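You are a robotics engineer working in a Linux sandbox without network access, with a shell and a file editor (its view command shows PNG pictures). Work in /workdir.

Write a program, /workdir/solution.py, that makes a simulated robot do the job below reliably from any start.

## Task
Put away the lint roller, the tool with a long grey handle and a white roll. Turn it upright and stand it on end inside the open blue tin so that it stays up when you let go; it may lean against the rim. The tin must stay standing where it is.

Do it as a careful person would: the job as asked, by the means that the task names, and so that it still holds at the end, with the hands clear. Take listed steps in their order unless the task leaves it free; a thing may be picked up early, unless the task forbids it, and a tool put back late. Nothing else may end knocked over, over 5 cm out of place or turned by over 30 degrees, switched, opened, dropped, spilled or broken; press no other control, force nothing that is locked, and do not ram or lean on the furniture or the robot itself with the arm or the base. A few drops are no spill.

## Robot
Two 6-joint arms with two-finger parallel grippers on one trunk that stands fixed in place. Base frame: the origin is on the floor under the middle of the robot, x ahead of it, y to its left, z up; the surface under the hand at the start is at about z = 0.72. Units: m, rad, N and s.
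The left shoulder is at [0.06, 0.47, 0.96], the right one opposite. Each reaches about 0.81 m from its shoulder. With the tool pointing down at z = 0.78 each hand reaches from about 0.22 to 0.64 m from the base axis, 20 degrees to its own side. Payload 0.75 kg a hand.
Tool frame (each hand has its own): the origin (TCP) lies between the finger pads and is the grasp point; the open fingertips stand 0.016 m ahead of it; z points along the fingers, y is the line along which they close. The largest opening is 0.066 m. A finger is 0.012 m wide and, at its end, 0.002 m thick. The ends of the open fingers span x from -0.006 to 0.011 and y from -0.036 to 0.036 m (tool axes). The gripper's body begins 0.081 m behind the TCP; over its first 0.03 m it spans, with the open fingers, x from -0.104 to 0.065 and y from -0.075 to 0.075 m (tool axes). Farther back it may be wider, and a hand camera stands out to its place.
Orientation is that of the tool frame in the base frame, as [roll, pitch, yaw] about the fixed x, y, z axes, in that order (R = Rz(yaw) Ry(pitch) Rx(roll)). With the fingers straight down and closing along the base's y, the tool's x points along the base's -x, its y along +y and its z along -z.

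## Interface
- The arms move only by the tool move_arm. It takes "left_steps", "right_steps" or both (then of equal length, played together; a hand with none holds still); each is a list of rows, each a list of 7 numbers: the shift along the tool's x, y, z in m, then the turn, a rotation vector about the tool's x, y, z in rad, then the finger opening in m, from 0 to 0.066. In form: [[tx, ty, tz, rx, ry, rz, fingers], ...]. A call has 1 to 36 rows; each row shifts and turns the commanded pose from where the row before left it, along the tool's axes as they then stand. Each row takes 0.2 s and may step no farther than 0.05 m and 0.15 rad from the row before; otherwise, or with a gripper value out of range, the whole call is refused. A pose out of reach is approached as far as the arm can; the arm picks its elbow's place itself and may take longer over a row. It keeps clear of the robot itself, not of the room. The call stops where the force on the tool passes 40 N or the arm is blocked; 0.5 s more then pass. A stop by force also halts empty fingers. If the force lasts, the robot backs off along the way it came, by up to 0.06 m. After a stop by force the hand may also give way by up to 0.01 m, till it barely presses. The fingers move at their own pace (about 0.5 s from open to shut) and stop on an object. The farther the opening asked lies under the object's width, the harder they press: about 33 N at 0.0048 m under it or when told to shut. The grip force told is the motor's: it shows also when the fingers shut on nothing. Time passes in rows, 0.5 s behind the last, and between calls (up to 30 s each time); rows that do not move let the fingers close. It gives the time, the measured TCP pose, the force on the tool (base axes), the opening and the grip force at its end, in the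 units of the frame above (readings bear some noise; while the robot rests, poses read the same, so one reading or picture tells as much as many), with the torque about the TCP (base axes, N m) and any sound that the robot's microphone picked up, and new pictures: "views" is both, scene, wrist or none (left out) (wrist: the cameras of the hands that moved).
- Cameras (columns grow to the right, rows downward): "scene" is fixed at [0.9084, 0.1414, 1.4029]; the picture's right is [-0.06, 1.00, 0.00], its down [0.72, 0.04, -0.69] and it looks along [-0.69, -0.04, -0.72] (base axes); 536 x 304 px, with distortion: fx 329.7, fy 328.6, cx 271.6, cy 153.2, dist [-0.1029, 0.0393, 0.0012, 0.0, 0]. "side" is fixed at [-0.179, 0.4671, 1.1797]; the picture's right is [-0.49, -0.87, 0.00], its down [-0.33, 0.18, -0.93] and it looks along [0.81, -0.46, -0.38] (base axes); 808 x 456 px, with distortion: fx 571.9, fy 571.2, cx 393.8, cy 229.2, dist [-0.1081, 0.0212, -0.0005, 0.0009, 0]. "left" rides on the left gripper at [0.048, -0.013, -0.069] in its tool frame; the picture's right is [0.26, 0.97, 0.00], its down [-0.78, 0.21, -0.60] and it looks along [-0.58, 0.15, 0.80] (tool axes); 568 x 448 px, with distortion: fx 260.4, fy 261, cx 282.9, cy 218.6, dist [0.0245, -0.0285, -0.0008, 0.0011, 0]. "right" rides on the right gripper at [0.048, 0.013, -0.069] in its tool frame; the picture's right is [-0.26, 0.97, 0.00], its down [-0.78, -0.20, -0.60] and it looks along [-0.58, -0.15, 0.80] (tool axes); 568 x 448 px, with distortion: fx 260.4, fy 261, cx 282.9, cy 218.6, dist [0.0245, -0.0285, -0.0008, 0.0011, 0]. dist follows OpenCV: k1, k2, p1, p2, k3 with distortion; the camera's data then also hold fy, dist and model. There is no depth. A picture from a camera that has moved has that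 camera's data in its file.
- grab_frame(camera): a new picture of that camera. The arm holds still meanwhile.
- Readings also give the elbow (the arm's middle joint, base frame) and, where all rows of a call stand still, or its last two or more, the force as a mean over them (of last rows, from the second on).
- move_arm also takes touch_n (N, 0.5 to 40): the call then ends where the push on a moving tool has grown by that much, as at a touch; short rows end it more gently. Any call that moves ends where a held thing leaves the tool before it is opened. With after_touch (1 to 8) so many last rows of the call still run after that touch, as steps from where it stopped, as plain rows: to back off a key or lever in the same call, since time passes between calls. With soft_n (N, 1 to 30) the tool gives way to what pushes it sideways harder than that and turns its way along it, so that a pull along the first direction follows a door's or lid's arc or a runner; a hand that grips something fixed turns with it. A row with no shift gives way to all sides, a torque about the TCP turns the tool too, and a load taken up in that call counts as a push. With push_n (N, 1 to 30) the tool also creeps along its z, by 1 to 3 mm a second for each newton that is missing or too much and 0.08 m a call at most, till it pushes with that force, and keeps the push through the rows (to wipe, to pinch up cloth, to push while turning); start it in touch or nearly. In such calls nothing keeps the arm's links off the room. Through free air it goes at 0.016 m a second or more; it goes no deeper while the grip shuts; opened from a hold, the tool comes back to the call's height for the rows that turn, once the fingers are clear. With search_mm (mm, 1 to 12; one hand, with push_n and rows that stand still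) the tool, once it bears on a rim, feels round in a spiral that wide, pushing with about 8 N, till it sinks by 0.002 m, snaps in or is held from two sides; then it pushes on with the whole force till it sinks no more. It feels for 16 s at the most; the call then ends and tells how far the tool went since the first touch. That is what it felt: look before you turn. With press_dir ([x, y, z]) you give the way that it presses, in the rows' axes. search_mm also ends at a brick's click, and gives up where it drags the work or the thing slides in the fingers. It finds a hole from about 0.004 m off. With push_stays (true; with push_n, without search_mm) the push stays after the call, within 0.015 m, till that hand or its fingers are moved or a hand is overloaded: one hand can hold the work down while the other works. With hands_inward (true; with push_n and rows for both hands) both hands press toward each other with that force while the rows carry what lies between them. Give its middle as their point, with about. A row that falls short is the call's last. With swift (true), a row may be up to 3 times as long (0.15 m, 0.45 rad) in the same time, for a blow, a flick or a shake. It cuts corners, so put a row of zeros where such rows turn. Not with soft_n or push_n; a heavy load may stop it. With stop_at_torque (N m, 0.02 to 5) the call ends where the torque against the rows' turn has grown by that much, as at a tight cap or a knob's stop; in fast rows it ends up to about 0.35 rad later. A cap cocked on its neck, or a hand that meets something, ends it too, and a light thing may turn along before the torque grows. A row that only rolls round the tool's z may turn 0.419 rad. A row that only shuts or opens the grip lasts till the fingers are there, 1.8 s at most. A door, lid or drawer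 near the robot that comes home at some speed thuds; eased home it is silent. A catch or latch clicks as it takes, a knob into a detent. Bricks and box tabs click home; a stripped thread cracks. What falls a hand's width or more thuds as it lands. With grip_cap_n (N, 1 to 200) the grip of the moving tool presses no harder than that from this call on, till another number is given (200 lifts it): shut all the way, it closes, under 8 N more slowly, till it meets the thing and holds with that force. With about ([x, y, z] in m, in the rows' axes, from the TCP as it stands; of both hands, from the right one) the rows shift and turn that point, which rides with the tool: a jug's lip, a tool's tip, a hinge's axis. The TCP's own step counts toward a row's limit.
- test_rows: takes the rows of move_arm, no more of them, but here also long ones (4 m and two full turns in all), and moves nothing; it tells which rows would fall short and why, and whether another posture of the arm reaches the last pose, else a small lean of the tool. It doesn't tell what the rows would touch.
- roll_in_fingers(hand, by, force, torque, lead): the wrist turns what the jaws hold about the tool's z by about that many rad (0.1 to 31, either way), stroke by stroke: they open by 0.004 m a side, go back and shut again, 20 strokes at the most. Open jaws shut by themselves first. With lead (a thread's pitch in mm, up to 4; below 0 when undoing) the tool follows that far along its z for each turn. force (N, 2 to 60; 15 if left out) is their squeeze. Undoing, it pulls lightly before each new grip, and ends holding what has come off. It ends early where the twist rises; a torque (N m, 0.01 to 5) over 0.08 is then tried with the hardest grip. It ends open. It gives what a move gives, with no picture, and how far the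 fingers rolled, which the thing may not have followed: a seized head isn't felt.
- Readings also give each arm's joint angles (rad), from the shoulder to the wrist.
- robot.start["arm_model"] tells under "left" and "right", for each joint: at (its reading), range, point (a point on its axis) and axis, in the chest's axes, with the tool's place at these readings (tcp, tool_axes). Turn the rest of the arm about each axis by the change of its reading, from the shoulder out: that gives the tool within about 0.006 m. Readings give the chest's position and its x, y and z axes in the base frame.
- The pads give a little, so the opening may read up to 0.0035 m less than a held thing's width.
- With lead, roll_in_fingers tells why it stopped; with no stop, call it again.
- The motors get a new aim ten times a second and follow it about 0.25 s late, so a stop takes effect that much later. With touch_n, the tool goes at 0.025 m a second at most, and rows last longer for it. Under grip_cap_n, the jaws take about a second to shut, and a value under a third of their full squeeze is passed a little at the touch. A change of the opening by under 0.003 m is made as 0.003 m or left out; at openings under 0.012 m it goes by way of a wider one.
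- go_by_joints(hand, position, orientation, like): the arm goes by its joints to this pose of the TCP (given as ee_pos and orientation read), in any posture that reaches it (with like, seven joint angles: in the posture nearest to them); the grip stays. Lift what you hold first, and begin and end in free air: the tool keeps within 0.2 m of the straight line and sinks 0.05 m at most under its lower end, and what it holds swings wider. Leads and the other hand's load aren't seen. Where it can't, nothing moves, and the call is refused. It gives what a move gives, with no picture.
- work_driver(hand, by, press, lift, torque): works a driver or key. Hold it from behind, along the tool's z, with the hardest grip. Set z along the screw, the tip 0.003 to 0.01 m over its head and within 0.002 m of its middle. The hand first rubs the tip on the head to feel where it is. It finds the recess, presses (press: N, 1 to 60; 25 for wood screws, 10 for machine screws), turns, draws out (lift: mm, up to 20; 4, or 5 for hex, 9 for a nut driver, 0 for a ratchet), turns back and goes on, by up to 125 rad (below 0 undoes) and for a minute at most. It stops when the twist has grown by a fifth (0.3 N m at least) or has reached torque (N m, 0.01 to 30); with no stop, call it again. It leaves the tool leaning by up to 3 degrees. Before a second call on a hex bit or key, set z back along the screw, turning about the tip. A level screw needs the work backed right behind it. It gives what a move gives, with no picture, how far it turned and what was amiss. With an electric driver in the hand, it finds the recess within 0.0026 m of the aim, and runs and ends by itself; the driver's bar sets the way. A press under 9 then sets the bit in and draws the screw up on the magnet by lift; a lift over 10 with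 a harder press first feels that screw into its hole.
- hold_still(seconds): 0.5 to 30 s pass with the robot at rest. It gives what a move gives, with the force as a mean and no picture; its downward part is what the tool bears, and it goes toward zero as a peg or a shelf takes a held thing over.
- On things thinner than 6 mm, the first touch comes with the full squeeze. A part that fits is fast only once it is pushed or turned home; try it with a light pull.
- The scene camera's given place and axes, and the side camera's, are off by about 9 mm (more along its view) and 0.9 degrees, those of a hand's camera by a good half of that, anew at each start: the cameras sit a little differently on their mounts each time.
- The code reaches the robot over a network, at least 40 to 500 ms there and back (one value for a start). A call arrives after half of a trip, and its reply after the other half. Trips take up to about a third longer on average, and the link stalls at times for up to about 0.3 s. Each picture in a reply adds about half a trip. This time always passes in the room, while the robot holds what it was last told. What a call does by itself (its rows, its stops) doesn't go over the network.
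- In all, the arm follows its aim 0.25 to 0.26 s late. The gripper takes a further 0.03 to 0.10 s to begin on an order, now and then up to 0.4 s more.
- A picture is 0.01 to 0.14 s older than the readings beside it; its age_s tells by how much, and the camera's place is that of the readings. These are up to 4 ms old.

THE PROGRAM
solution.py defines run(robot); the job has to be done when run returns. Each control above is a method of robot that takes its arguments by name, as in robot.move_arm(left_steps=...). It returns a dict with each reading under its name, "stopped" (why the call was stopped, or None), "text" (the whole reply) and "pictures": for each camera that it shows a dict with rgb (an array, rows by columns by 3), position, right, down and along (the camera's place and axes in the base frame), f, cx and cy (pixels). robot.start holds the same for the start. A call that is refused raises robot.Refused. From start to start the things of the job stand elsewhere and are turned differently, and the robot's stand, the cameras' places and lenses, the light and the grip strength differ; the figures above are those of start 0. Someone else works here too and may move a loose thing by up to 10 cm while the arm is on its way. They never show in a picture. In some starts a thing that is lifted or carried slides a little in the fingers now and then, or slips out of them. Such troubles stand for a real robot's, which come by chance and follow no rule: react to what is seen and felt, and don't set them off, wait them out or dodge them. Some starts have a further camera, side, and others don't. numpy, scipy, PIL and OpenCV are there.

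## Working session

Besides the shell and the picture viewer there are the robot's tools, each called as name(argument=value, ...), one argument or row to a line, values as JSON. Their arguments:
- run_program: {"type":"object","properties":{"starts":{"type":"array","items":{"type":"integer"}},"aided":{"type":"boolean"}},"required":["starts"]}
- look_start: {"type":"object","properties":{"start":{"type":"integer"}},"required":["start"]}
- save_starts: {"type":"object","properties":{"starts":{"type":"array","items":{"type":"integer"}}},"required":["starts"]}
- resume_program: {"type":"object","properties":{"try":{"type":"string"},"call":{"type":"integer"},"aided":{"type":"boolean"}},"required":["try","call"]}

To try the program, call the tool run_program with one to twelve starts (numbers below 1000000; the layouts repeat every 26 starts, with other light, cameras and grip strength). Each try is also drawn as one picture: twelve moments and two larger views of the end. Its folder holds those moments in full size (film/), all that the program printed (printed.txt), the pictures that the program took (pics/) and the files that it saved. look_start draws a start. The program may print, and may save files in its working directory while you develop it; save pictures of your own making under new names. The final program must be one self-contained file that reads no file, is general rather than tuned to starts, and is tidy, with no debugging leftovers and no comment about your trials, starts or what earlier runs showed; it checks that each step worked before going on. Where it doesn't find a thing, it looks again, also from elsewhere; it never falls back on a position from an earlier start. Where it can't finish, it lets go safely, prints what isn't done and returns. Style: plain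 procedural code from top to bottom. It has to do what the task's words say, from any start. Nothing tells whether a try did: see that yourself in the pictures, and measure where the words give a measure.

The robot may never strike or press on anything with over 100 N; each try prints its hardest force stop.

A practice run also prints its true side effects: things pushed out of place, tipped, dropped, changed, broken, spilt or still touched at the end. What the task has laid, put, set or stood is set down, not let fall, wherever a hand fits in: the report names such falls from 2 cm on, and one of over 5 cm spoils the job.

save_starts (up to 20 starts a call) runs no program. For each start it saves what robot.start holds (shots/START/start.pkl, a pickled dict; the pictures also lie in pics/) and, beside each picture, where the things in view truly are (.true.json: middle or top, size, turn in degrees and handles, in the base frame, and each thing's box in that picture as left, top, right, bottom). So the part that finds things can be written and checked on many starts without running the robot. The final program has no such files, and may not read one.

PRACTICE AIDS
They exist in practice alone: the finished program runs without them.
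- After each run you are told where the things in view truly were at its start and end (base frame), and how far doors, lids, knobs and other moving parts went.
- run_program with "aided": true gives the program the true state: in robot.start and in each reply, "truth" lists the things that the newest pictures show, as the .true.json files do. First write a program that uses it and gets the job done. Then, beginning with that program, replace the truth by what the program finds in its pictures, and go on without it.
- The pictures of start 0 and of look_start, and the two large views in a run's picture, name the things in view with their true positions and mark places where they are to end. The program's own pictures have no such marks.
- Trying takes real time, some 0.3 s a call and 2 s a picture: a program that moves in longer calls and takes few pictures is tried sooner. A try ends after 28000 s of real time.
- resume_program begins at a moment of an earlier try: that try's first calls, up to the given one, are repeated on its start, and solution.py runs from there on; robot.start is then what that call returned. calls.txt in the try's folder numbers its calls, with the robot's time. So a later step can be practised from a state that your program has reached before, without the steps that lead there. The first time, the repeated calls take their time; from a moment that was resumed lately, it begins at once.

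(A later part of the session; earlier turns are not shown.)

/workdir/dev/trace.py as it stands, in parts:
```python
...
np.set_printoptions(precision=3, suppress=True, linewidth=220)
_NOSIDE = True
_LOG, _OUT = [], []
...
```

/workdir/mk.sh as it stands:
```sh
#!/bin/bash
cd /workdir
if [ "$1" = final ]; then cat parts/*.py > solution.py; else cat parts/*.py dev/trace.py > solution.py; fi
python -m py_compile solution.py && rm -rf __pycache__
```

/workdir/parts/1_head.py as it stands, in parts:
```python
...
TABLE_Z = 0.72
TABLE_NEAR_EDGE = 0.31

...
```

View /workdir/dev/z.png

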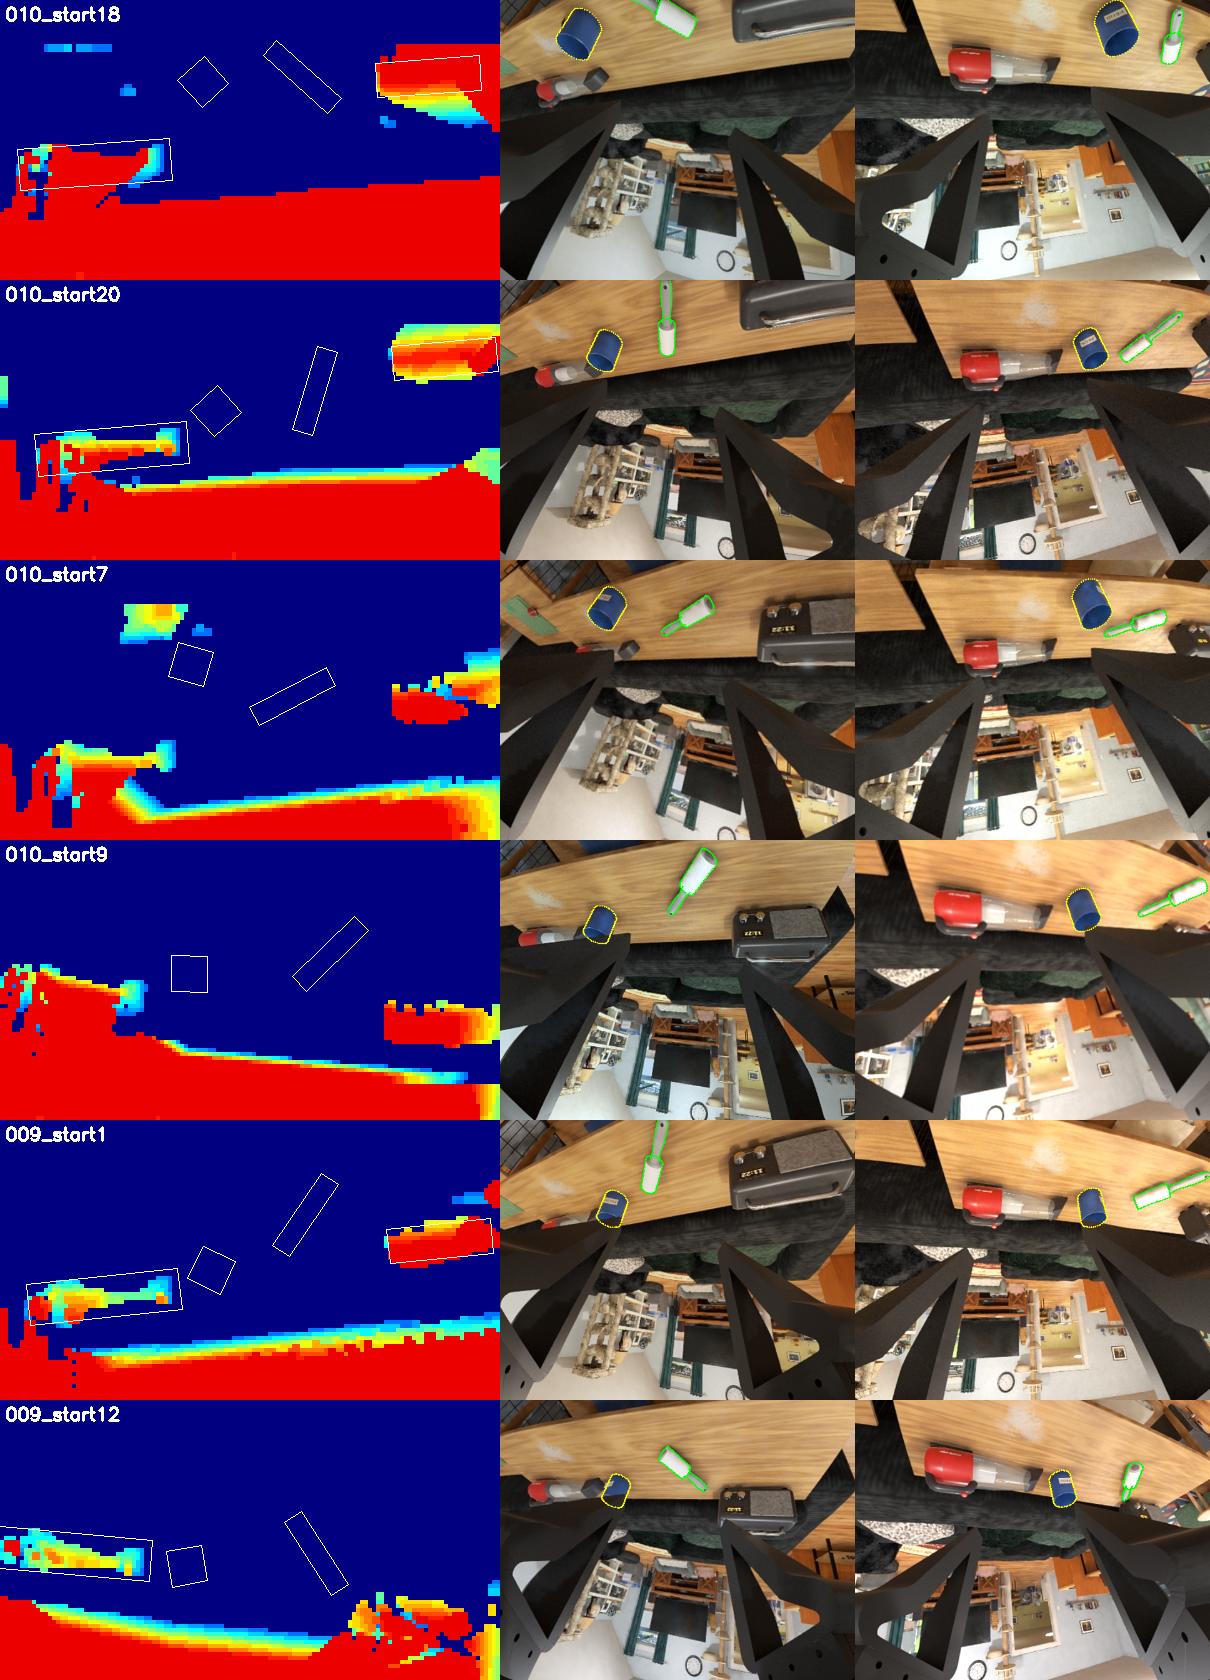

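```bash
cd /workdir && sed -i 's/^TABLE_NEAR_EDGE = 0.31/TABLE_NEAR_EDGE = 0.325/' parts/1_head.py && sed -i 's/^_NOSIDE = True/_NOSIDE = False/; /^MOST_ATTEMPTS = 6/d' dev/trace.py && ./mk.sh && python -m pyflakes solution.py 2>&1 | head
```

```text
python3.13: No module named pyflakes
```

run_program(
  starts=[26,29,30,31,32,36,23,24,14,34,38,28],
  aided=true,
)

```text
start 26: the program ran to its end; ended at 187 s after 131 calls; force stops 0; side effects: none; picture: runs/011_start26/film.png
truly, at the start (base frame, m): lint roller middle [0.454, 0.186, 0.746], turned -178.0 degrees; radio tuning knob middle [0.466, 0.442, 0.776], turned to 0.0 degrees (shut 0.0, open 270.0); radio volume knob middle [0.461, 0.489, 0.776], turned to 0.0 degrees (shut 0.0, open 270.0); radio middle [0.507, 0.546, 0.816], turned -84.0 degrees; pegs tin middle [0.563, 0.044, 0.775], turned 173.0 degrees
truly, at the end (base frame, m): lint roller middle [0.564, 0.046, 0.832], turned 96.0 degrees
truly, parts that move: radio tuning knob turns from 0 (shut) to 270 (open) degrees: 0 at the start, 0 to 0 on the way, 0 at the end; radio volume knob turns from 0 (shut) to 270 (open) degrees: 0 at the start, 0 to 0 on the way, 0 at the end; hand vacuum power button slides from 0 (shut) to 2 (open) mm: -0 at the start, -0 to -0 on the way, -0 at the end
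The roller is not where it was; looking for it again.
The lint roller stands in the tin.

start 29: the program ran to its end; ended at 114 s after 70 calls; force stops 0; side effects: none; picture: runs/011_start29/film.png
truly, at the start (base frame, m): lint roller middle [0.561, 0.057, 0.746], turned 4.0 degrees; tin pegs top [0.392, -0.046, 0.724], turned 83.0 degrees; pegs tin middle [0.392, -0.046, 0.775], turned 83.0 degrees; radio tuning knob middle [0.436, 0.341, 0.776], turned to 0.0 degrees (shut 0.0, open 270.0); radio volume knob middle [0.435, 0.388, 0.776], turned to 0.0 degrees (shut 0.0, open 270.0); radio middle [0.485, 0.441, 0.816], turned -88.0 degrees
truly, at the end (base frame, m): lint roller middle [0.392, -0.043, 0.832], turned 106.0 degrees; tin pegs top [0.392, -0.046, 0.724], turned 83.0 degrees; radio volume knob middle [0.435, 0.388, 0.776], turned to 0.0 degrees (shut 0.0, open 270.0); radio tuning knob middle [0.436, 0.341, 0.776], turned to 0.0 degrees (shut 0.0, open 270.0); radio middle [0.485, 0.441, 0.816], turned -88.0 degrees
truly, parts that move: radio tuning knob turns from 0 (shut) to 270 (open) degrees: 0 at the start, 0 to 0 on the way, 0 at the end; radio volume knob turns from 0 (shut) to 270 (open) degrees: 0 at the start, 0 to 0 on the way, 0 at the end
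The lint roller stands in the tin.

start 30: the program ran to its end; ended at 94 s after 69 calls; force stops 0; side effects: none; picture: runs/011_start30/film.png
truly, at the start (base frame, m): lint roller middle [0.524, 0.254, 0.746], turned 98.0 degrees; tin pegs top [0.4, -0.005, 0.724], turned 87.0 degrees; radio tuning knob middle [0.458, 0.488, 0.776], turned to 0.0 degrees (shut 0.0, open 270.0); radio volume knob middle [0.456, 0.535, 0.776], turned to 0.0 degrees (shut 0.0, open 270.0); pegs tin middle [0.4, -0.005, 0.775], turned 87.0 degrees; radio middle [0.504, 0.59, 0.816], turned -87.0 degrees; hand vacuum power button middle [0.613, -0.335, 0.872], slid to -0.0 (shut 0.0, open 0.002); hand vacuum middle [0.609, -0.254, 0.796], turned -87.0 degrees
truly, at the end (base frame, m): lint roller middle [0.401, -0.003, 0.832], turned 113.0 degrees
truly, parts that move: radio tuning knob turns from 0 (shut) to 270 (open) degrees: 0 at the start, 0 to 0 on the way, 0 at the end; radio volume knob turns from 0 (shut) to 270 (open) degrees: 0 at the start, 0 to 0 on the way, 0 at the end; hand vacuum power button slides from 0 (shut) to 2 (open) mm: -0 at the start, -0 to -0 on the way, -0 at the end
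The lint roller stands in the tin.

start 31: the program ran to its end; ended at 243 s after 162 calls; force stops 1, the hardest at 40 N; side effects: none; picture: runs/011_start31/film.png
truly, at the start (base frame, m): lint roller middle [0.449, 0.244, 0.746], turned 34.0 degrees; radio tuning knob middle [0.46, 0.459, 0.776], turned to 0.0 degrees (shut 0.0, open 270.0); pegs tin middle [0.484, 0.084, 0.775], turned -76.0 degrees; radio volume knob middle [0.457, 0.506, 0.776], turned to 0.0 degrees (shut 0.0, open 270.0); radio middle [0.504, 0.561, 0.816], turned -86.0 degrees
truly, at the end (base frame, m): lint roller middle [0.482, 0.082, 0.832], turned 140.0 degrees; tin pegs top [0.484, 0.084, 0.724], turned -76.0 degrees
truly, parts that move: radio tuning knob turns from 0 (shut) to 270 (open) degrees: 0 at the start, 0 to 0 on the way, 0 at the end; radio volume knob turns from 0 (shut) to 270 (open) degrees: 0 at the start, 0 to 0 on the way, 0 at the end; hand vacuum power button slides from 0 (shut) to 2 (open) mm: -0 at the start, -0 to -0 on the way, -0 at the end
The lint roller stands in the tin.

start 32: the program ran to its end; ended at 99 s after 74 calls; force stops 0; side effects: none; picture: runs/011_start32/film.png
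truly, at the start (base frame, m): lint roller middle [0.49, 0.184, 0.746], turned 167.0 degrees; tin pegs top [0.545, 0.008, 0.724], turned 85.0 degrees; radio tuning knob middle [0.582, 0.348, 0.776], turned to 0.0 degrees (shut 0.0, open 270.0); radio volume knob middle [0.586, 0.395, 0.776], turned to 0.0 degrees (shut 0.0, open 270.0); pegs tin middle [0.545, 0.008, 0.775], turned 85.0 degrees; radio middle [0.641, 0.443, 0.816], turned -94.0 degrees
truly, at the end (base frame, m): lint roller middle [0.544, 0.01, 0.832], turned 142.0 degrees
truly, parts that move: radio tuning knob turns from 0 (shut) to 270 (open) degrees: 0 at the start, 0 to 0 on the way, 0 at the end; radio volume knob turns from 0 (shut) to 270 (open) degrees: 0 at the start, 0 to 0 on the way, 0 at the end; hand vacuum power button slides from 0 (shut) to 2 (open) mm: -0 at the start, -0 to -0 on the way, -0 at the end
The lint roller stands in the tin.

start 36: the program ran to its end; ended at 220 s after 140 calls; force stops 0; side effects: none; picture: runs/011_start36/film.png
truly, at the start (base frame, m): lint roller middle [0.497, 0.074, 0.746], turned 111.0 degrees; tin pegs top [0.465, -0.186, 0.724], turned -89.0 degrees; pegs tin middle [0.465, -0.186, 0.775], turned -89.0 degrees; hand vacuum power button middle [0.626, -0.439, 0.872], slid to -0.0 (shut 0.0, open 0.002); hand vacuum middle [0.626, -0.359, 0.796], turned -90.0 degrees; radio tuning knob middle [0.509, 0.391, 0.776], turned to 0.0 degrees (shut 0.0, open 270.0)
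truly, at the end (base frame, m): lint roller middle [0.465, -0.183, 0.832], turned 138.0 degrees; tin pegs top [0.465, -0.186, 0.724], turned -89.0 degrees
truly, parts that move: hand vacuum power button slides from 0 (shut) to 2 (open) mm: -0 at the start, -0 to -0 on the way, -0 at the end; radio tuning knob turns from 0 (shut) to 270 (open) degrees: 0 at the start, 0 to 0 on the way, 0 at the end; radio volume knob turns from 0 (shut) to 270 (open) degrees: 0 at the start, 0 to 0 on the way, 0 at the end
The lint roller stands in the tin.

start 23: the program ran to its end; ended at 90 s after 69 calls; force stops 0; side effects: none; picture: runs/011_start23/film.png
truly, at the start (base frame, m): lint roller middle [0.419, 0.063, 0.746], turned -99.0 degrees; tin pegs top [0.553, 0.011, 0.724], turned -28.0 degrees; pegs tin middle [0.553, 0.011, 0.775], turned -28.0 degrees; radio tuning knob middle [0.454, 0.39, 0.776], turned to 0.0 degrees (shut 0.0, open 270.0); radio volume knob middle [0.456, 0.437, 0.776], turned to 0.0 degrees (shut 0.0, open 270.0)
truly, at the end (base frame, m): lint roller middle [0.554, 0.009, 0.832], turned 135.0 degrees; tin pegs top [0.553, 0.011, 0.724], turned -28.0 degrees; radio tuning knob middle [0.454, 0.39, 0.776], turned to 0.0 degrees (shut 0.0, open 270.0)
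truly, parts that move: radio tuning knob turns from 0 (shut) to 270 (open) degrees: 0 at the start, 0 to 0 on the way, 0 at the end; radio volume knob turns from 0 (shut) to 270 (open) degrees: 0 at the start, 0 to 0 on the way, 0 at the end; hand vacuum power button slides from 0 (shut) to 2 (open) mm: -0 at the start, -0 to -0 on the way, -0 at the end
The lint roller stands in the tin.

start 24: the program ran to its end; ended at 116 s after 84 calls; force stops 0; side effects: none; picture: runs/011_start24/film.png
truly, at the start (base frame, m): lint roller middle [0.529, 0.142, 0.746], turned -43.0 degrees; tin pegs top [0.45, -0.067, 0.724], turned 66.0 degrees; pegs tin middle [0.45, -0.067, 0.775], turned 66.0 degrees; radio tuning knob middle [0.589, 0.356, 0.776], turned to 0.0 degrees (shut 0.0, open 270.0); radio volume knob middle [0.59, 0.403, 0.776], turned to 0.0 degrees (shut 0.0, open 270.0); radio middle [0.641, 0.455, 0.816], turned -90.0 degrees
truly, at the end (base frame, m): lint roller middle [0.45, -0.067, 0.832], turned 72.0 degrees; tin pegs top [0.45, -0.067, 0.724], turned 66.0 degrees
truly, parts that move: radio tuning knob turns from 0 (shut) to 270 (open) degrees: 0 at the start, 0 to 0 on the way, 0 at the end; radio volume knob turns from 0 (shut) to 270 (open) degrees: 0 at the start, 0 to 0 on the way, 0 at the end; hand vacuum power button slides from 0 (shut) to 2 (open) mm: -0 at the start, -0 to -0 on the way, -0 at the end
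The roller is not where it was; looking for it again.
The lint roller stands in the tin.

start 14: the program ran to its end; ended at 91 s after 69 calls; force stops 0; side effects: none; picture: runs/011_start14/film.png
truly, at the start (base frame, m): lint roller middle [0.473, 0.271, 0.746], turned 50.0 degrees; tin pegs top [0.53, 0.015, 0.724], turned -159.0 degrees; radio tuning knob middle [0.549, 0.451, 0.776], turned to 0.0 degrees (shut 0.0, open 270.0); radio volume knob middle [0.547, 0.498, 0.776], turned to 0.0 degrees (shut 0.0, open 270.0); radio middle [0.596, 0.552, 0.816], turned -87.0 degrees; pegs tin middle [0.53, 0.015, 0.775], turned -159.0 degrees
truly, at the end (base frame, m): lint roller middle [0.531, 0.014, 0.832], turned 135.0 degrees; tin pegs top [0.53, 0.015, 0.724], turned -159.0 degrees
truly, parts that move: radio tuning knob turns from 0 (shut) to 270 (open) degrees: 0 at the start, 0 to 0 on the way, 0 at the end; radio volume knob turns from 0 (shut) to 270 (open) degrees: 0 at the start, 0 to 0 on the way, 0 at the end; hand vacuum power button slides from 0 (shut) to 2 (open) mm: -0 at the start, -0 to -0 on the way, -0 at the end
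The lint roller stands in the tin.

start 34: the program ran to its end; ended at 219 s after 141 calls; force stops 0; side effects: none; picture: runs/011_start34/film.png
truly, at the start (base frame, m): lint roller middle [0.599, 0.217, 0.746], turned -109.0 degrees; tin pegs top [0.403, -0.015, 0.724], turned -19.0 degrees; radio tuning knob middle [0.538, 0.405, 0.776], turned to 0.0 degrees (shut 0.0, open 270.0); radio volume knob middle [0.538, 0.452, 0.776], turned to 0.0 degrees (shut 0.0, open 270.0); radio middle [0.589, 0.504, 0.816], turned -90.0 degrees; pegs tin middle [0.403, -0.015, 0.775], turned -19.0 degrees; hand vacuum power button middle [0.593, -0.39, 0.872], slid to -0.0 (shut 0.0, open 0.002); hand vacuum middle [0.592, -0.31, 0.796], turned -90.0 degrees
truly, at the end (base frame, m): lint roller middle [0.401, -0.015, 0.832], turned -160.0 degrees; tin pegs top [0.403, -0.015, 0.724], turned -19.0 degrees
truly, parts that move: radio tuning knob turns from 0 (shut) to 270 (open) degrees: 0 at the start, 0 to 0 on the way, 0 at the end; radio volume knob turns from 0 (shut) to 270 (open) degrees: 0 at the start, 0 to 0 on the way, 0 at the end; hand vacuum power button slides from 0 (shut) to 2 (open) mm: -0 at the start, -0 to -0 on the way, -0 at the end
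The roller is not where it was; looking for it again.
The lint roller stands in the tin.

start 38: the program ran to its end; ended at 164 s after 119 calls; force stops 0; side effects: none; picture: runs/011_start38/film.png
truly, at the start (base frame, m): lint roller middle [0.581, 0.238, 0.746], turned -147.0 degrees; tin pegs top [0.613, -0.086, 0.724], turned -80.0 degrees; pegs tin middle [0.613, -0.086, 0.775], turned -80.0 degrees; radio tuning knob middle [0.678, 0.38, 0.776], turned to 0.0 degrees (shut 0.0, open 270.0); radio volume knob middle [0.682, 0.426, 0.776], turned to 0.0 degrees (shut 0.0, open 270.0)
truly, at the end (base frame, m): lint roller middle [0.61, -0.086, 0.832], turned -137.0 degrees; tin pegs top [0.613, -0.086, 0.724], turned -80.0 degrees; hand vacuum power button middle [0.576, -0.445, 0.872], slid to -0.0 (shut 0.0, open 0.002)
truly, parts that move: radio tuning knob turns from 0 (shut) to 270 (open) degrees: 0 at the start, 0 to 0 on the way, 0 at the end; radio volume knob turns from 0 (shut) to 270 (open) degrees: 0 at the start, 0 to 0 on the way, 0 at the end; hand vacuum power button slides from 0 (shut) to 2 (open) mm: -0 at the start, -0 to -0 on the way, -0 at the end
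The lint roller stands in the tin.

start 28: the program ran to its end; ended at 107 s after 76 calls; force stops 0; side effects: none; picture: runs/011_start28/film.png
truly, at the start (base frame, m): lint roller middle [0.462, 0.329, 0.746], turned -90.0 degrees; tin pegs top [0.426, -0.065, 0.724], turned 4.0 degrees; pegs tin middle [0.426, -0.065, 0.775], turned 4.0 degrees; radio tuning knob middle [0.537, 0.439, 0.776], turned to 0.0 degrees (shut 0.0, open 270.0); radio volume knob middle [0.536, 0.486, 0.776], turned to 0.0 degrees (shut 0.0, open 270.0); radio middle [0.586, 0.539, 0.816], turned -89.0 degrees
truly, at the end (base frame, m): lint roller middle [0.432, -0.064, 0.832], turned 129.0 degrees; tin pegs top [0.426, -0.065, 0.724], turned 4.0 degrees
truly, parts that move: radio tuning knob turns from 0 (shut) to 270 (open) degrees: 0 at the start, 0 to 0 on the way, 0 at the end; radio volume knob turns from 0 (shut) to 270 (open) degrees: 0 at the start, 0 to 0 on the way, 0 at the end; hand vacuum power button slides from 0 (shut) to 2 (open) mm: -0 at the start, -0 to -0 on the way, -0 at the end
The lint roller stands in the tin.
```

```bash
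cd /workdir; python dev/brief.py runs/011_start{31,26,36,34}
```

```text
== runs/011_start31
   !! STOP stopped in row 3 (right hand): the force on the tool passed its limit at 40 N (the readings are from after the stop); the commanded pose is now the measured one
   #2 travel r dp [ 101.  351. -171.] st 0.592
   #7 survey (array([114,  98, 133,  87]), 'err', array([-3., -7.,  0.])) TRUE c [0.449, 0.244, 0.746] yaw 34.0 tilt 0 mounts ['right']
   plan 0.3s cost 1.1 left shape [ 0.14 26.002 1. ] side 0 twist 1.30 direct True failed 0
   #13 lying [ 82 100  83] [-2.5 -8.1  1.8  0.7 -3.4 -1.3]
   #18 lying [ 90 111  88] [-1.8 -8.3  1.5  0.3 -3.1 -0.6]
   #24 lying [48 94 70] [ -2.7 -10.    1.9   0.3  -1.6  -2.6]
   #29 lying [46 62 46] [-0.7 -8.2  2.4  0.8 -1.  -1.8]
   #32 shut 0.0208 26.2
   #37 held slant 22 st 0.132 gap 0.0208 e-f [ 53 231  90] seen [ 5 90 84] relerr [1. 5. 1.] tilt 1
   #38 travel l dp [  1.   6. -44.] st 0.465
   #45 held slant 24 st 0.140 gap 0.0207 e-f [ 75 115  85] seen [ 81 118  73] relerr [2. 1. 1.] tilt 12
   #50 held slant 24 st 0.138 gap 0.0207 e-f [ 69 120  51] seen [ 65 114  58] relerr [3. 0. 1.] tilt 12
   #63 survey (array([110,  95, 127,  63]), 'err', array([-1., -9.,  0.])) TRUE c [0.446, 0.211, 0.746] yaw -3.0 tilt 18 
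   plan 0.3s cost 1.1 left shape [ 0.14 26.002 1. ] side -10 twist 1.86 direct True failed 0
   #70 lying [ 90 127  59] [-2.5 -7.8  4.2 -2.  -1.9 -1.9]
   #76 lying [ 79 125  38] [ -2.6 -10.6   3.3  -1.2  -1.6  -1.9]
   #81 lying [ 73 118  31] [ -3.3 -11.5   2.7  -0.1  -1.3  -1.7]
   #84 shut 0.022 26.0
   !! STOP stopped in row 10 (left hand): the held thing left the tool; the commanded pose is now the measured one
   #94 survey (array([107,  91, 129,  67]), 'err', array([-1., -9.,  0.])) TRUE c [0.446, 0.219, 0.746] yaw 0.0 tilt 0 
   plan 0.3s cost 2.2 left shape [0.14 8.001 1. ] side 0 twist 2.39 direct True failed 1
   #100 lying [ 74 128  58] [-4.2 -5.6 -1.5 -1.6 -1.3 -1.6]
   #106 lying [ 76 112  45] [-3.9 -7.5 -0.9 -0.9 -0.6 -2.4]
   #111 lying [ 68 108  43] [-4.4 -8.6 -1.4  0.1 -1.3 -1.8]
   #114 shut 0.0217 26.0
   #119 held slant 15 st 0.143 gap 0.0217 e-f [ 75 135  66] seen [90 92 67] relerr [3. 1. 0.] tilt 9
   #127 held slant 31 st 0.149 gap 0.0203 e-f [-10 -55 166] seen [34 27 40] relerr [  7.  20. -11.] tilt 99
   #132 held slant 29 st 0.144 gap 0.0203 e-f [  3   2 138] seen [37 24 59] relerr [  5.  15. -10.] tilt 84
   #137 held slant 24 st 0.138 gap 0.0203 e-f [-4  3 91] seen [ 77 112  69] relerr [ 1.  1. -6.] tilt 86
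   #142 held slant 24 st 0.141 gap 0.0203 e-f [-5 -1 89] seen [ 82 120  78] relerr [ 0.  0. -4.] tilt 90
   #147 held slant 24 st 0.141 gap 0.0203 e-f [-2 -4 39] seen [76 93 60] relerr [ 0.  1. -4.] tilt 90
   #152 held slant 24 st 0.141 gap 0.0203 e-f [-1 -2  5] seen [63 79 51] relerr [ 0.  1. -4.] tilt 90
   #162 survey (array([42, 72, 68, 63]), 'err', array([ -7., -13.,  -2.])) TRUE c [0.482, 0.082, 0.832] yaw 140.0 tilt 90 
   max F (34.0, 0.465)
== runs/011_start26
   #7 survey (array([ 95, 106, 127,  91]), 'err', array([ -3., -11.,   0.])) TRUE c [0.454, 0.186, 0.746] yaw -178.0 tilt 0 mounts ['right']
   plan 0.3s cost 2.1 left shape [ 0.14 16.001 1. ] side -10 twist -0.40 direct True failed 0
   #13 lying [ 69 106  61] [-1.4 -6.9  0.5 -2.2 -2.8  3.9]
   #21 survey (array([124,  86, 126,  65]), 'err', array([-4., -9.,  0.])) TRUE c [0.498, 0.133, 0.746] yaw 178.0 tilt 36 
   plan 2.1s cost 8.7 left shape [ 0.07 0. -1. ] side 0 twist 2.45 direct False failed 0
   #27 lying [ 81 118  63] [-1.3 -6.5  1.  -1.7  2.8  3.8]
   #32 lying [ 82 126  61] [-1.9 -6.2  0.9 -0.6  2.2  3.8]
   #37 lying [ 82 110  48] [-2.  -6.1  0.8  0.1  1.9  3.8]
   #40 shut 0.0481 33.0
   #45 held slant -1 st 0.068 gap 0.0474 e-f [-176   91   89] seen [67 97 78] relerr [-3. -0.  1.] tilt 36
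   #52 held slant 3 st 0.050 gap 0.047 e-f [-33 191  86] seen [107  90  97] relerr [2. 0. 1.] tilt 32
   #57 held slant 3 st 0.052 gap 0.047 e-f [-34 218  52] seen [112  85  96] relerr [2. 0. 3.] tilt 32
   #69 survey (array([130, 119, 125, 119]), 'err', array([ 2., -6.,  0.])) TRUE c [0.461, 0.173, 0.746] yaw 55.0 tilt 36 
   plan 0.3s cost 0.7 left shape [ 0.14 26.002 1. ] side 0 twist 1.13 direct True failed 0
   #75 lying [ 77 107 107] [-2.4 -6.6 -5.1 -2.   0.6  3.3]
   #81 lying [ 70 101  92] [-2.4 -6.1 -4.3 -1.7  1.   3.3]
   #86 lying [ 60 105  81] [-3.8 -5.8 -3.1 -1.7  1.3  3.1]
   #89 shut 0.0186 33.1
   #94 held slant 28 st 0.131 gap 0.0186 e-f [-38 221  83] seen [21 89 74] relerr [2. 3. 1.] tilt 37
   #101 held slant 27 st 0.137 gap 0.0186 e-f [ -6  -5 157] seen [ 83 110 100] relerr [ 1.  3. -5.] tilt 90
   #106 held slant 27 st 0.137 gap 0.0186 e-f [ -1   1 130] seen [ 88 112  97] relerr [ 1.  2. -4.] tilt 89
   #111 held slant 28 st 0.138 gap 0.0186 e-f [-1  1 75] seen [84 93 80] relerr [ 1.  1. -5.] tilt 89
   #116 held slant 27 st 0.137 gap 0.0186 e-f [-1  2 24] seen [62 68 65] relerr [ 0.  1. -4.] tilt 89
   #121 held slant 27 st 0.136 gap 0.0186 e-f [-1  0  1] seen [53 60 51] relerr [ 0.  0. -3.] tilt 89
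   #131 survey (array([43, 52, 71, 75]), 'err', array([  0., -16.,  -3.])) TRUE c [0.564, 0.046, 0.832] yaw 96.0 tilt 90 
   max F (30.0, 0.561)
== runs/011_start36
   #7 survey (array([124, 130, 130, 128]), 'err', array([-1.,  2., -1.])) TRUE c [0.497, 0.074, 0.746] yaw 111.0 tilt 0 
   plan 0.2s cost 6.8 right shape [ 0.14 26.002 1. ] side 30 twist 1.52 direct True failed 0
   #13 lying [ 75 111 127] [ 0.2 -3.4 -3.2  1.5  1.3 -1.3]
   #19 lying [ 60 104 123] [-0.3 -2.8 -1.5  1.2  0.8 -2.4]
   #24 lying [ 61  93 115] [ 0.3 -2.4 -1.3  2.   0.8 -1.1]
   #27 shut 0.022 32.8
   !! STOP stopped in row 11 (right hand): the held thing left the tool; the commanded pose is now the measured one
   #37 survey (array([124, 127, 127, 122]), 'err', array([-1.,  2., -1.])) TRUE c [0.511, 0.079, 0.746] yaw 112.0 tilt 36 
   plan 1.7s cost 8.4 left shape [ 0.14 -20.001 -1. ] side 10 twist -2.69 direct False failed 1
   #43 lying [125 103 128] [-0.2  1.4 -5.3  2.   1.  -1.3]
   #49 lying [ 87  70 115] [-0.2  0.6 -4.1  1.5  0.7 -2.1]
   #54 lying [ 72  73 100] [-0.6  1.2 -4.   1.3  0.5 -1.2]
   #57 shut 0.0223 32.7
   #62 held slant -4 st 0.144 gap 0.0186 e-f [ 15 365  29] seen [ 55  90 102] relerr [-1.  5. -2.] tilt 62
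   !! STOP stopped in row 6 (left hand): the held thing left the tool; the commanded pose is now the measured one
   #63 travel l dp [  2.  -2. -28.] st 0.546
   #72 survey (array([124, 113, 127, 127]), 'err', array([-2.,  2., -1.])) TRUE c [0.511, 0.061, 0.746] yaw 112.0 tilt 18 
   plan 0.2s cost 8.7 right shape [ 0.155 16.001 1. ] side 30 twist 1.84 direct True failed 2
   #78 lying [ 59 114 120] [ 0.  -4.  -4.6  0.8  1.5 -1.8]
   #84 lying [ 63  98 118] [ 0.2 -3.4 -3.8  1.3  1.  -1.8]
   #89 lying [ 55  95 113] [ 0.5 -3.  -3.4  2.1  0.9 -1.4]
   #92 shut 0.0229 32.8
   #93 travel r dp [ -4.  -4. -17.] st 0.571
   #97 held slant 15 st 0.150 gap 0.0201 e-f [  1 350  71] seen [ 99  87 105] relerr [-1.  6.  0.] tilt 34
   #105 held slant 36 st 0.168 gap 0.0192 e-f [ 62  18 172] seen [ 44 104 114] relerr [ 4.  2. -2.] tilt 98
   #110 held slant 36 st 0.164 gap 0.0192 e-f [ -8   8 138] seen [ 68 101  98] relerr [ 2.  1. -2.] tilt 89
   #115 held slant 36 st 0.164 gap 0.0192 e-f [  0   2 136] seen [ 68 106 109] relerr [ 2.  1. -2.] tilt 90
   #120 held slant 36 st 0.164 gap 0.0192 e-f [-2 -3 82] seen [56 92 91] relerr [ 1.  1. -3.] tilt 91
   #125 held slant 35 st 0.166 gap 0.0192 e-f [ 6 -8 32] seen [41 63 71] relerr [ 0.  1. -3.] tilt 90
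   #130 held slant 36 st 0.164 gap 0.0192 e-f [-1  2  4] seen [40 51 61] relerr [ 1.  0. -3.] tilt 90
   #140 survey (array([28, 71, 67, 75]), 'err', array([ 5.,  1., -1.])) TRUE c [0.465, -0.183, 0.832] yaw 138.0 tilt 90 
   max F (33.0, 0.572)
== runs/011_start34
   #7 survey (array([126,  95, 133, 118]), 'err', array([-1., -8.,  0.])) TRUE c [0.599, 0.217, 0.746] yaw -109.0 tilt 0 mounts []
   plan 2.0s cost 8.4 left shape [ 0.14 0. -1. ] side -10 twist 1.47 direct False failed 0
   #13 lying [ 68  91 111] [-1.4  0.8 -0.7  0.7 -0.8 -0.3]
   #21 survey (array([121, 107, 132, 114]), 'err', array([-2., -7.,  0.])) TRUE c [0.541, 0.246, 0.746] yaw -102.0 tilt 72 mounts ['left']
   plan 2.2s cost 7.3 left shape [ 0.14 0. -1. ] side 0 twist 1.39 direct False failed 0
   #27 lying [103 104 117] [-1.4  0.7 -1.2  0.8 -0.5 -0.4]
   #33 lying [102 103  96] [-1.2  1.1 -2.1  0.1 -1.  -0.5]
   #38 lying [ 94  90 101] [-0.3  0.6 -2.8 -0.1 -0.  -0.6]
   #43 lying [ 90  95 100] [-0.6  0.7 -2.8 -0.2 -0.  -0.4]
   #46 shut 0.0177 24.9
   #51 held slant -0 st 0.138 gap 0.0177 e-f [117 152  89] seen [76 91 92] relerr [-1. -3. -1.] tilt 72
   #57 held slant -0 st 0.136 gap 0.0177 e-f [ 60 307  93] seen [76 87 90] relerr [1. 2. 1.] tilt 72
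   #62 held slant 1 st 0.135 gap 0.0177 e-f [ 56 314  49] seen [76 80 84] relerr [ 0.  2. -1.] tilt 72
   #74 survey (array([111, 125, 115,  90]), 'err', array([1., 0., 0.])) TRUE c [0.391, 0.213, 0.746] yaw 49.0 tilt 72 mounts ['left']
   plan 0.3s cost 0.6 left shape [ 0.14 26.002 1. ] side 0 twist 1.03 direct True failed 0
   #80 lying [79 97 88] [-0.6 -0.6 -3.2  1.4 -1.2 -0.9]
   #86 lying [65 92 82] [-0.9 -0.1 -2.9  1.4 -1.1 -1.4]
   #91 lying [46 96 70] [-2.4 -2.8 -4.2  1.7 -1.6 -1.9]
   #96 lying [53 89 65] [-1.3 -1.7 -2.6  2.1 -1.9 -1.3]
   #99 shut 0.0164 24.8
   #104 held slant 23 st 0.135 gap 0.0164 e-f [ 58 312  88] seen [60 89 89] relerr [2. 3. 2.] tilt 79
   #111 held slant 24 st 0.137 gap 0.0164 e-f [ -4  -7 162] seen [ 69 111 116] relerr [ 0. -0. -4.] tilt 90
   #116 held slant 24 st 0.137 gap 0.0164 e-f [  0   1 135] seen [ 76 109 115] relerr [ 0.  0. -3.] tilt 90
   #121 held slant 24 st 0.136 gap 0.0164 e-f [-1 -1 84] seen [ 77 109 101] relerr [ 0.  1. -4.] tilt 90
   #126 held slant 24 st 0.137 gap 0.0164 e-f [ 0  2 32] seen [70 76 78] relerr [ 0.  0. -5.] tilt 90
   #131 held slant 24 st 0.136 gap 0.0164 e-f [-2 -1  3] seen [55 61 67] relerr [ 0.  0. -3.] tilt 90
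   #141 survey (array([69, 71, 73, 79]), 'err', array([ 1., -1., -2.])) TRUE c [0.401, -0.015, 0.832] yaw -160.0 tilt 90 mounts ['left']
   max F (29.0, 0.549)
```

```bash
cd /workdir && cut -c1-250 runs/011_start31/trace.txt | grep -v "lying\|survey" | head -70
```

```text
#1 3.3 travel l to [0.253 0.365 1.16 ] dp [-6.  3.  5.] way [ 0.025 -0.775  0.039  0.     0.237  0.525] lead [ 9. -6.  3. -5.  1. 11.] F 9 st 0.397 gap 0.066 j5 -0.005
   !! STOP stopped in row 3 (right hand): the force on the tool passed its limit at 40 N (the readings are from after the stop); the commanded pose is now the measured one
#2 4.6 travel r to [ 0.253 -0.365  1.16 ] dp [ 101.  351. -171.] way [-0.5   -1.483  1.277 -0.002 -0.297 -0.997] lead [0. 0. 0. 0. 0. 0.] F 15 st 0.592 gap 0.066 j5 0.002
plan 0.3s cost 1.1 left shape [ 0.14  26.002  1.   ] side 0 twist 1.30 direct True failed 0
#8 14.7 travel l to [0.419 0.218 0.806] dp [ 3. -1.  1.] way [-0.304  1.259 -0.096  0.606 -0.627  1.309] lead [ -6.   0.   2.   1. -14.   3.] F 13 st 0.421 gap 0.066 j5 -0.613
#9 15.8 travel l to [0.419 0.218 0.806] dp [ 2. -2.  1.] way [-0.003 -0.005  0.012 -0.002 -0.007 -0.002] lead [ -4. -39.  16.  -2. -13.  -4.] F 18 st 0.420 gap 0.066 j5 -0.609
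#14 19.9 travel l to [0.421 0.235 0.804] dp [-0.  1.  1.] way [ 0.054 -0.013  0.016 -0.074  0.003  0.088] lead [  3. -38.  14.  -3.  -2.   0.] F 17 st 0.416 gap 0.066 j5 -0.534
#19 24.2 fingers left 0.052000000000000005 0.052 0.1
#20 26.3 travel l to [0.421 0.233 0.768] dp [-3.  3. -3.] way [-0.009  0.091 -0.001  0.055 -0.075 -0.08 ] lead [ -5.  -2.  11.   8. -14. -12.] F 8 st 0.416 gap 0.052 j5 -0.579
#24 0.0 fingers left 0.052000000000000005 0.052 0.0
#25 30.6 travel l to [0.422 0.237 0.742] dp [ 0. -1. -0.] way [-0.007  0.059  0.004  0.093 -0.059 -0.138] lead [ -4.   3.  14.   2. -18.  -7.] F 7 st 0.415 gap 0.052 j5 -0.675
#30 34.9 fingers left 0.033 0.033 0.0
#31 36.0 travel l to [0.422 0.238 0.739] dp [ 0. -0. -1.] way [ 0.009 -0.008  0.02  -0.01  -0.031  0.012] lead [  2. -38.  16.  -3. -13.  10.] F 18 st 0.411 gap 0.033 j5 -0.67
#32 37.7 fingers left 0 0.0208 26.2
#33 40.6 travel l to [0.421 0.239 0.798] dp [-1.  2. -1.] way [-0.001 -0.149  0.005 -0.093  0.119  0.123] lead [  1. -40.  11. -12.  -2.  20.] F 19 st 0.409 gap 0.0208 j5 -0.583
#37 0.0 held 0.4s grip (array([0.125, 0.016, 0.042]), array([-0.925, -0.053, -0.376])) end-foot [ 53. 231.  90.] c [0.445 0.247 0.807] ax [-0.816 -0.578 -0.027] seen [ 5. 90. 84.] tin (array([0.48 , 0.078, 0.72 ]), array([53., 81., 78.])) all [array(
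#38 48.0 travel l to [0.443 0.146 1.009] dp [  1.   6. -44.] way [-0.007 -0.318 -0.275 -0.395  0.092 -0.343] lead [  -8. -123.  -17.  -16.  -20.  -61.] F 34 st 0.465 gap 0.0208 j5 -0.199
#39 53.7 travel r to [ 0.253 -0.365  1.16 ] dp [-6. -4.  5.] way [-0.488 -1.452  1.284 -0.    -0.294 -1.005] lead [ 33.   1.  -2. -33.   1.  30.] F 15 st 0.394 gap 0.066 j5 0.035
#40 58.0 travel l to [0.443 0.172 0.916] dp [ 0. -2. -2.] way [-0.021  0.121  0.137  0.234 -0.086  0.33 ] lead [  0.  -3.  15.   3. -15.   3.] F 6 st 0.442 gap 0.0208 j5 -0.414
#41 62.5 travel l to [0.419 0.22  0.797] dp [-2.  0. -3.] way [-0.028  0.174  0.214  0.351 -0.131  0.493] lead [-3.  1.  9.  4. -8. -2.] F 6 st 0.395 gap 0.0207 j5 -0.764
#45 0.0 held 0.5s grip (array([0.132, 0.024, 0.044]), array([-0.914, -0.057, -0.402])) end-foot [ 75. 115.  85.] c [0.446 0.2   0.803] ax [-0.997  0.072 -0.017] seen [ 81. 118.  73.] tin (array([0.48 , 0.077, 0.72 ]), array([76., 81., 77.])) all [arr
#46 67.2 travel l to [0.411 0.227 0.761] dp [ 0. -1. -0.] way [-0.002  0.065  0.038  0.106 -0.069 -0.144] lead [ -5.   2.  14.  20. -11. -30.] F 7 st 0.387 gap 0.0207 j5 -0.855
#50 0.0 held 0.4s grip (array([0.13 , 0.028, 0.044]), array([-0.913, -0.057, -0.404])) end-foot [ 69. 120.  51.] c [0.438 0.202 0.77 ] ax [-0.998  0.068 -0.014] seen [ 65. 114.  58.] tin (array([0.477, 0.075, 0.72 ]), array([76., 81., 77.])) all [arr
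#51 71.4 travel l to [0.413 0.231 0.737] dp [-1.  2.  0.] way [ 0.009  0.062  0.001  0.088 -0.046 -0.102] lead [  3.   6.   9.   1. -15.   1.] F 11 st 0.385 gap 0.0207 j5 -0.949
#52 72.6 travel l to [0.413 0.231 0.737] dp [ 1. -2. -0.] way [ 0.     0.001 -0.006 -0.004 -0.004  0.006] lead [  2.   3.  -7. -10.  -6.  16.] F 14 st 0.387 gap 0.0206 j5 -0.951
#53 73.7 travel l to [0.413 0.231 0.735] dp [ 1. -1.  2.] way [-0.001  0.003  0.002 -0.001  0.006  0.005] lead [ 2.  8.  9. -3.  2.  1.] F 6 st 0.387 gap 0.0206 j5 -0.948
#54 75.4 fingers left 0.052000000000000005 0.0495 0.0
#54 75.4 fingers left 0.052000000000000005 0.0495 0.0
#55 79.4 travel l to [0.374 0.216 0.816] dp [ 1. -1.  2.] way [-0.111 -0.237  0.058 -0.2    0.167  0.142] lead [ -2. -34.  14.  -2.  -4.  -1.] F 16 st 0.375 gap 0.0516 j5 -0.744
#56 80.8 travel l to [0.375 0.215 0.819] dp [-0.  0.  1.] way [ 0. -0.  0.  0. -0. -0.] lead [ -2. -32.  12.  -5.  -4.   4.] F 17 st 0.374 gap 0.0656 j5 -0.747
#58 89.7 travel l to [0.253 0.365 1.16 ] dp [-5. -0.  6.] way [ 0.415 -1.108 -0.1   -0.747  0.691 -1.716] lead [ 23. -11. -11. -14.   4.  15.] F 7 st 0.397 gap 0.0656 j5 -0.009
plan 0.3s cost 1.1 left shape [ 0.14  26.002  1.   ] side -10 twist 1.86 direct True failed 0
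#65 102.1 travel l to [0.411 0.193 0.809] dp [ 5. -1.  3.] way [-0.336  1.219 -0.028  0.685 -0.757  1.881] lead [-9.  6. -2. -5. -4. 10.] F 8 st 0.406 gap 0.0656 j5 -0.702
#66 103.2 travel l to [0.411 0.193 0.809] dp [-1.  0. -1.] way [-0.006  0.001  0.009 -0.008  0.003  0.005] lead [-3.  3.  7. -7.  2.  5.] F 4 st 0.404 gap 0.0656 j5 -0.696
#71 107.4 fingers left 0.052000000000000005 0.0516 0.0
#72 109.7 travel l to [0.412 0.213 0.768] dp [ 1. -1.  1.] way [ 0.036  0.085  0.018  0.047 -0.05  -0.061] lead [ 2.  5. 11.  3. -5. -9.] F 7 st 0.400 gap 0.0516 j5 -0.74
#76 0.0 fingers left 0.052000000000000005 0.0516 0.1
#77 114.2 travel l to [0.412 0.222 0.745] dp [0. 0. 0.] way [ 0.016  0.045  0.033  0.075 -0.069 -0.092] lead [ 4.  4. 13.  1. -9. -6.] F 7 st 0.393 gap 0.0516 j5 -0.817
#82 118.4 fingers left 0.033 0.0326 0.0
#83 119.5 travel l to [0.412 0.225 0.742] dp [-0.  1. -0.] way [ 0.013 -0.001  0.019  0.022 -0.035 -0.029] lead [  4.   3.  13.  -1. -11.   1.] F 8 st 0.389 gap 0.0326 j5 -0.843
#84 121.2 fingers left 0 0.022 26.0
   !! STOP stopped in row 10 (left hand): the held thing left the tool; the commanded pose is now the measured one
#85 124.3 travel l to [0.412 0.226 0.801] dp [ 0.  1. -3.] way [-0.    -0.158  0.007 -0.152  0.109  0.183] lead [0. 0. 0. 0. 0. 0.] F 3 st 0.387 gap 0.0 j5 -0.702
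#86 126.0 fingers left 0.052000000000000005 0.0516 0.0
#87 129.9 travel l to [0.376 0.213 0.879] dp [ 2. -3.  7.] way [-0.095 -0.215  0.002 -0.135  0.216  0.094] lead [ -1. -22.   3. -10.   6.  14.] F 16 st 0.388 gap 0.0516 j5 -0.569
#88 131.3 travel l to [0.378 0.21  0.886] dp [-1. -1.  1.] way [ 0. -0. -0. -0.  0.  0.] lead [ -1. -20.   3.  -1.   6.  -2.] F 17 st 0.387 gap 0.0656 j5 -0.565
#89 139.3 travel l to [0.253 0.365 1.16 ] dp [-5.  5.  6.] way [ 0.388 -0.949 -0.043 -0.565  0.584 -1.95 ] lead [-40.  -4. -12.  31.   2. -46.] F 10 st 0.397 gap 0.0656 j5 0.035
plan 0.3s cost 2.2 left shape [0.14  8.001 1.   ] side 0 twist 2.39 direct True failed 1
#95 150.1 travel l to [0.411 0.21  0.807] dp [ 2. -2.  3.] way [-0.218  1.218 -0.096  0.156 -0.71   2.347] lead [-2.  8. -5.  2. -6.  2.] F 15 st 0.420 gap 0.0656 j5 -0.124
#96 151.2 travel l to [0.411 0.21  0.807] dp [-1. -2. -0.] way [ 0.002  0.003  0.007 -0.003  0.001 -0.002] lead [-1.  8.  3.  2.  2. -3.] F 7 st 0.418 gap 0.0656 j5 -0.115
#101 155.5 fingers left 0.052000000000000005 0.0516 0.1
#102 157.6 travel l to [0.416 0.219 0.771] dp [ 1. -2.  2.] way [ 0.021  0.095 -0.024  0.019 -0.026 -0.02 ] lead [ 1.  9. -8.  6. -2.  1.] F 17 st 0.423 gap 0.0516 j5 -0.131
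#106 0.0 fingers left 0.052000000000000005 0.0516 0.1
#107 162.0 travel l to [0.415 0.222 0.745] dp [ 1. -1.  1.] way [ 0.005  0.051  0.03   0.02  -0.091 -0.014] lead [ 2.  9.  9.  9. -7. -6.] F 7 st 0.417 gap 0.0516 j5 -0.147
#112 166.4 fingers left 0.033 0.0326 0.0
#113 167.5 travel l to [0.416 0.225 0.743] dp [ 0. -1.  1.] way [ 0.014  0.     0.004 -0.034 -0.002  0.039] lead [ 4.  9.  8. -9. -6. 13.] F 8 st 0.415 gap 0.0326 j5 -0.119
#114 169.2 fingers left 0 0.0217 26.0
#115 172.3 travel l to [0.416 0.224 0.803] dp [ 0. -0.  1.] way [ 0.    -0.141 -0.009 -0.02   0.149  0.024] lead [  3. -33. -10.  -1.   5.   4.] F 12 st 0.417 gap 0.0217 j5 -0.091
#119 0.0 held 0.4s grip (array([0.138, 0.017, 0.034]), array([-0.966, -0.052, -0.254])) end-foot [ 75. 135.  66.] c [0.45  0.214 0.802] ax [-0.989  0.015  0.146] seen [90. 92. 67.] tin (array([0.483, 0.078, 0.72 ]), array([77., 81., 78.])) all [array
#120 177.7 travel l to [0.416 0.224 0.925] dp [-0.  0.  1.] way [ 0.    -0.204 -0.136 -0.021  0.339  0.034] lead [  3. -34. -10.  -4.   0.   7.] F 12 st 0.446 gap 0.0217 j5 -0.07
#122 189.7 travel l to [0.475 0.066 1.027] dp [-1. -0. -1.] way [-0.138 -0.017  0.199 -0.07  -1.405 -2.492] lead [ -2. -35.   7. -20. -12.   7.] F 19 st 0.402 gap 0.0203 j5 -0.016
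#123 193.6 travel r to [ 0.327 -0.123  0.999] dp [-0.  1.  2.] way [ 0.449  0.636  0.196 -0.031 -1.095  0.035] lead [ 1.  4. 11.  2. -9. -4.] F 9 st 0.348 gap 0.066 j5 -0.007
#127 0.0 held 0.5s grip (array([ 0.128, -0.029,  0.07 ]), array([-0.839,  0.172, -0.516])) end-foot [-10. -55. 166.] c [0.468 0.054 0.988] ax [-0.053  0.352  0.935] seen [34. 27. 40.] tin (array([0.483, 0.071, 0.72 ]), array([76., 75., 77.])) all [No
#128 200.1 travel l to [0.491 0.068 1.004] dp [-1.  1. -2.] way [ 0.022  0.052 -0.187 -0.016  0.415  0.267] lead [  1.   6. -14.  12.  -1.  -1.] F 20 st 0.442 gap 0.0203 j5 0.017
#132 0.0 held 0.4s grip (array([ 0.126, -0.024,  0.067]), array([-0.868,  0.121, -0.481])) end-foot [  3.   2. 138.] c [0.484 0.069 0.966] ax [ 0.004 -0.062  0.998] seen [37. 24. 59.] tin (array([0.481, 0.074, 0.72 ]), array([74., 70., 77.])) all [ar
#133 205.3 travel l to [0.487 0.076 0.952] dp [ 0.  1. -0.] way [ 0.004  0.059  0.128  0.017 -0.234 -0.069] lead [  2.   6.   9.  24. -18. -17.] F 8 st 0.415 gap 0.0203 j5 0.019
#137 0.0 held 0.5s grip (array([ 0.123, -0.022,  0.064]), array([-0.912, -0.025, -0.41 ])) end-foot [-4.  3. 91.] c [0.476 0.06  0.918] ax [-0.038 -0.163  0.986] seen [ 77. 112.  69.] tin (array([0.483, 0.075, 0.72 ]), array([66., 69., 68.])) all [ar
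#138 210.7 travel l to [0.493 0.099 0.949] dp [-0. -0.  0.] way [ 0.036 -0.01   0.092  0.019 -0.168 -0.179] lead [  2. -36.   9. -18. -17.  10.] F 20 st 0.394 gap 0.0203 j5 -0.023
#142 0.0 held 0.4s grip (array([ 0.126, -0.027,  0.064]), array([-0.914, -0.021, -0.405])) end-foot [-5. -1. 89.] c [0.479 0.071 0.917] ax [ 0.004 -0.002  1.   ] seen [ 82. 120.  78.] tin (array([0.483, 0.072, 0.72 ]), array([66., 70., 68.])) all [ar
#143 216.1 travel l to [0.497 0.1   0.899] dp [0. 0. 1.] way [ 0.004  0.122  0.018 -0.023 -0.145  0.019] lead [  5.   6.   8.   7. -14.  -2.] F 7 st 0.390 gap 0.0203 j5 0.012
```

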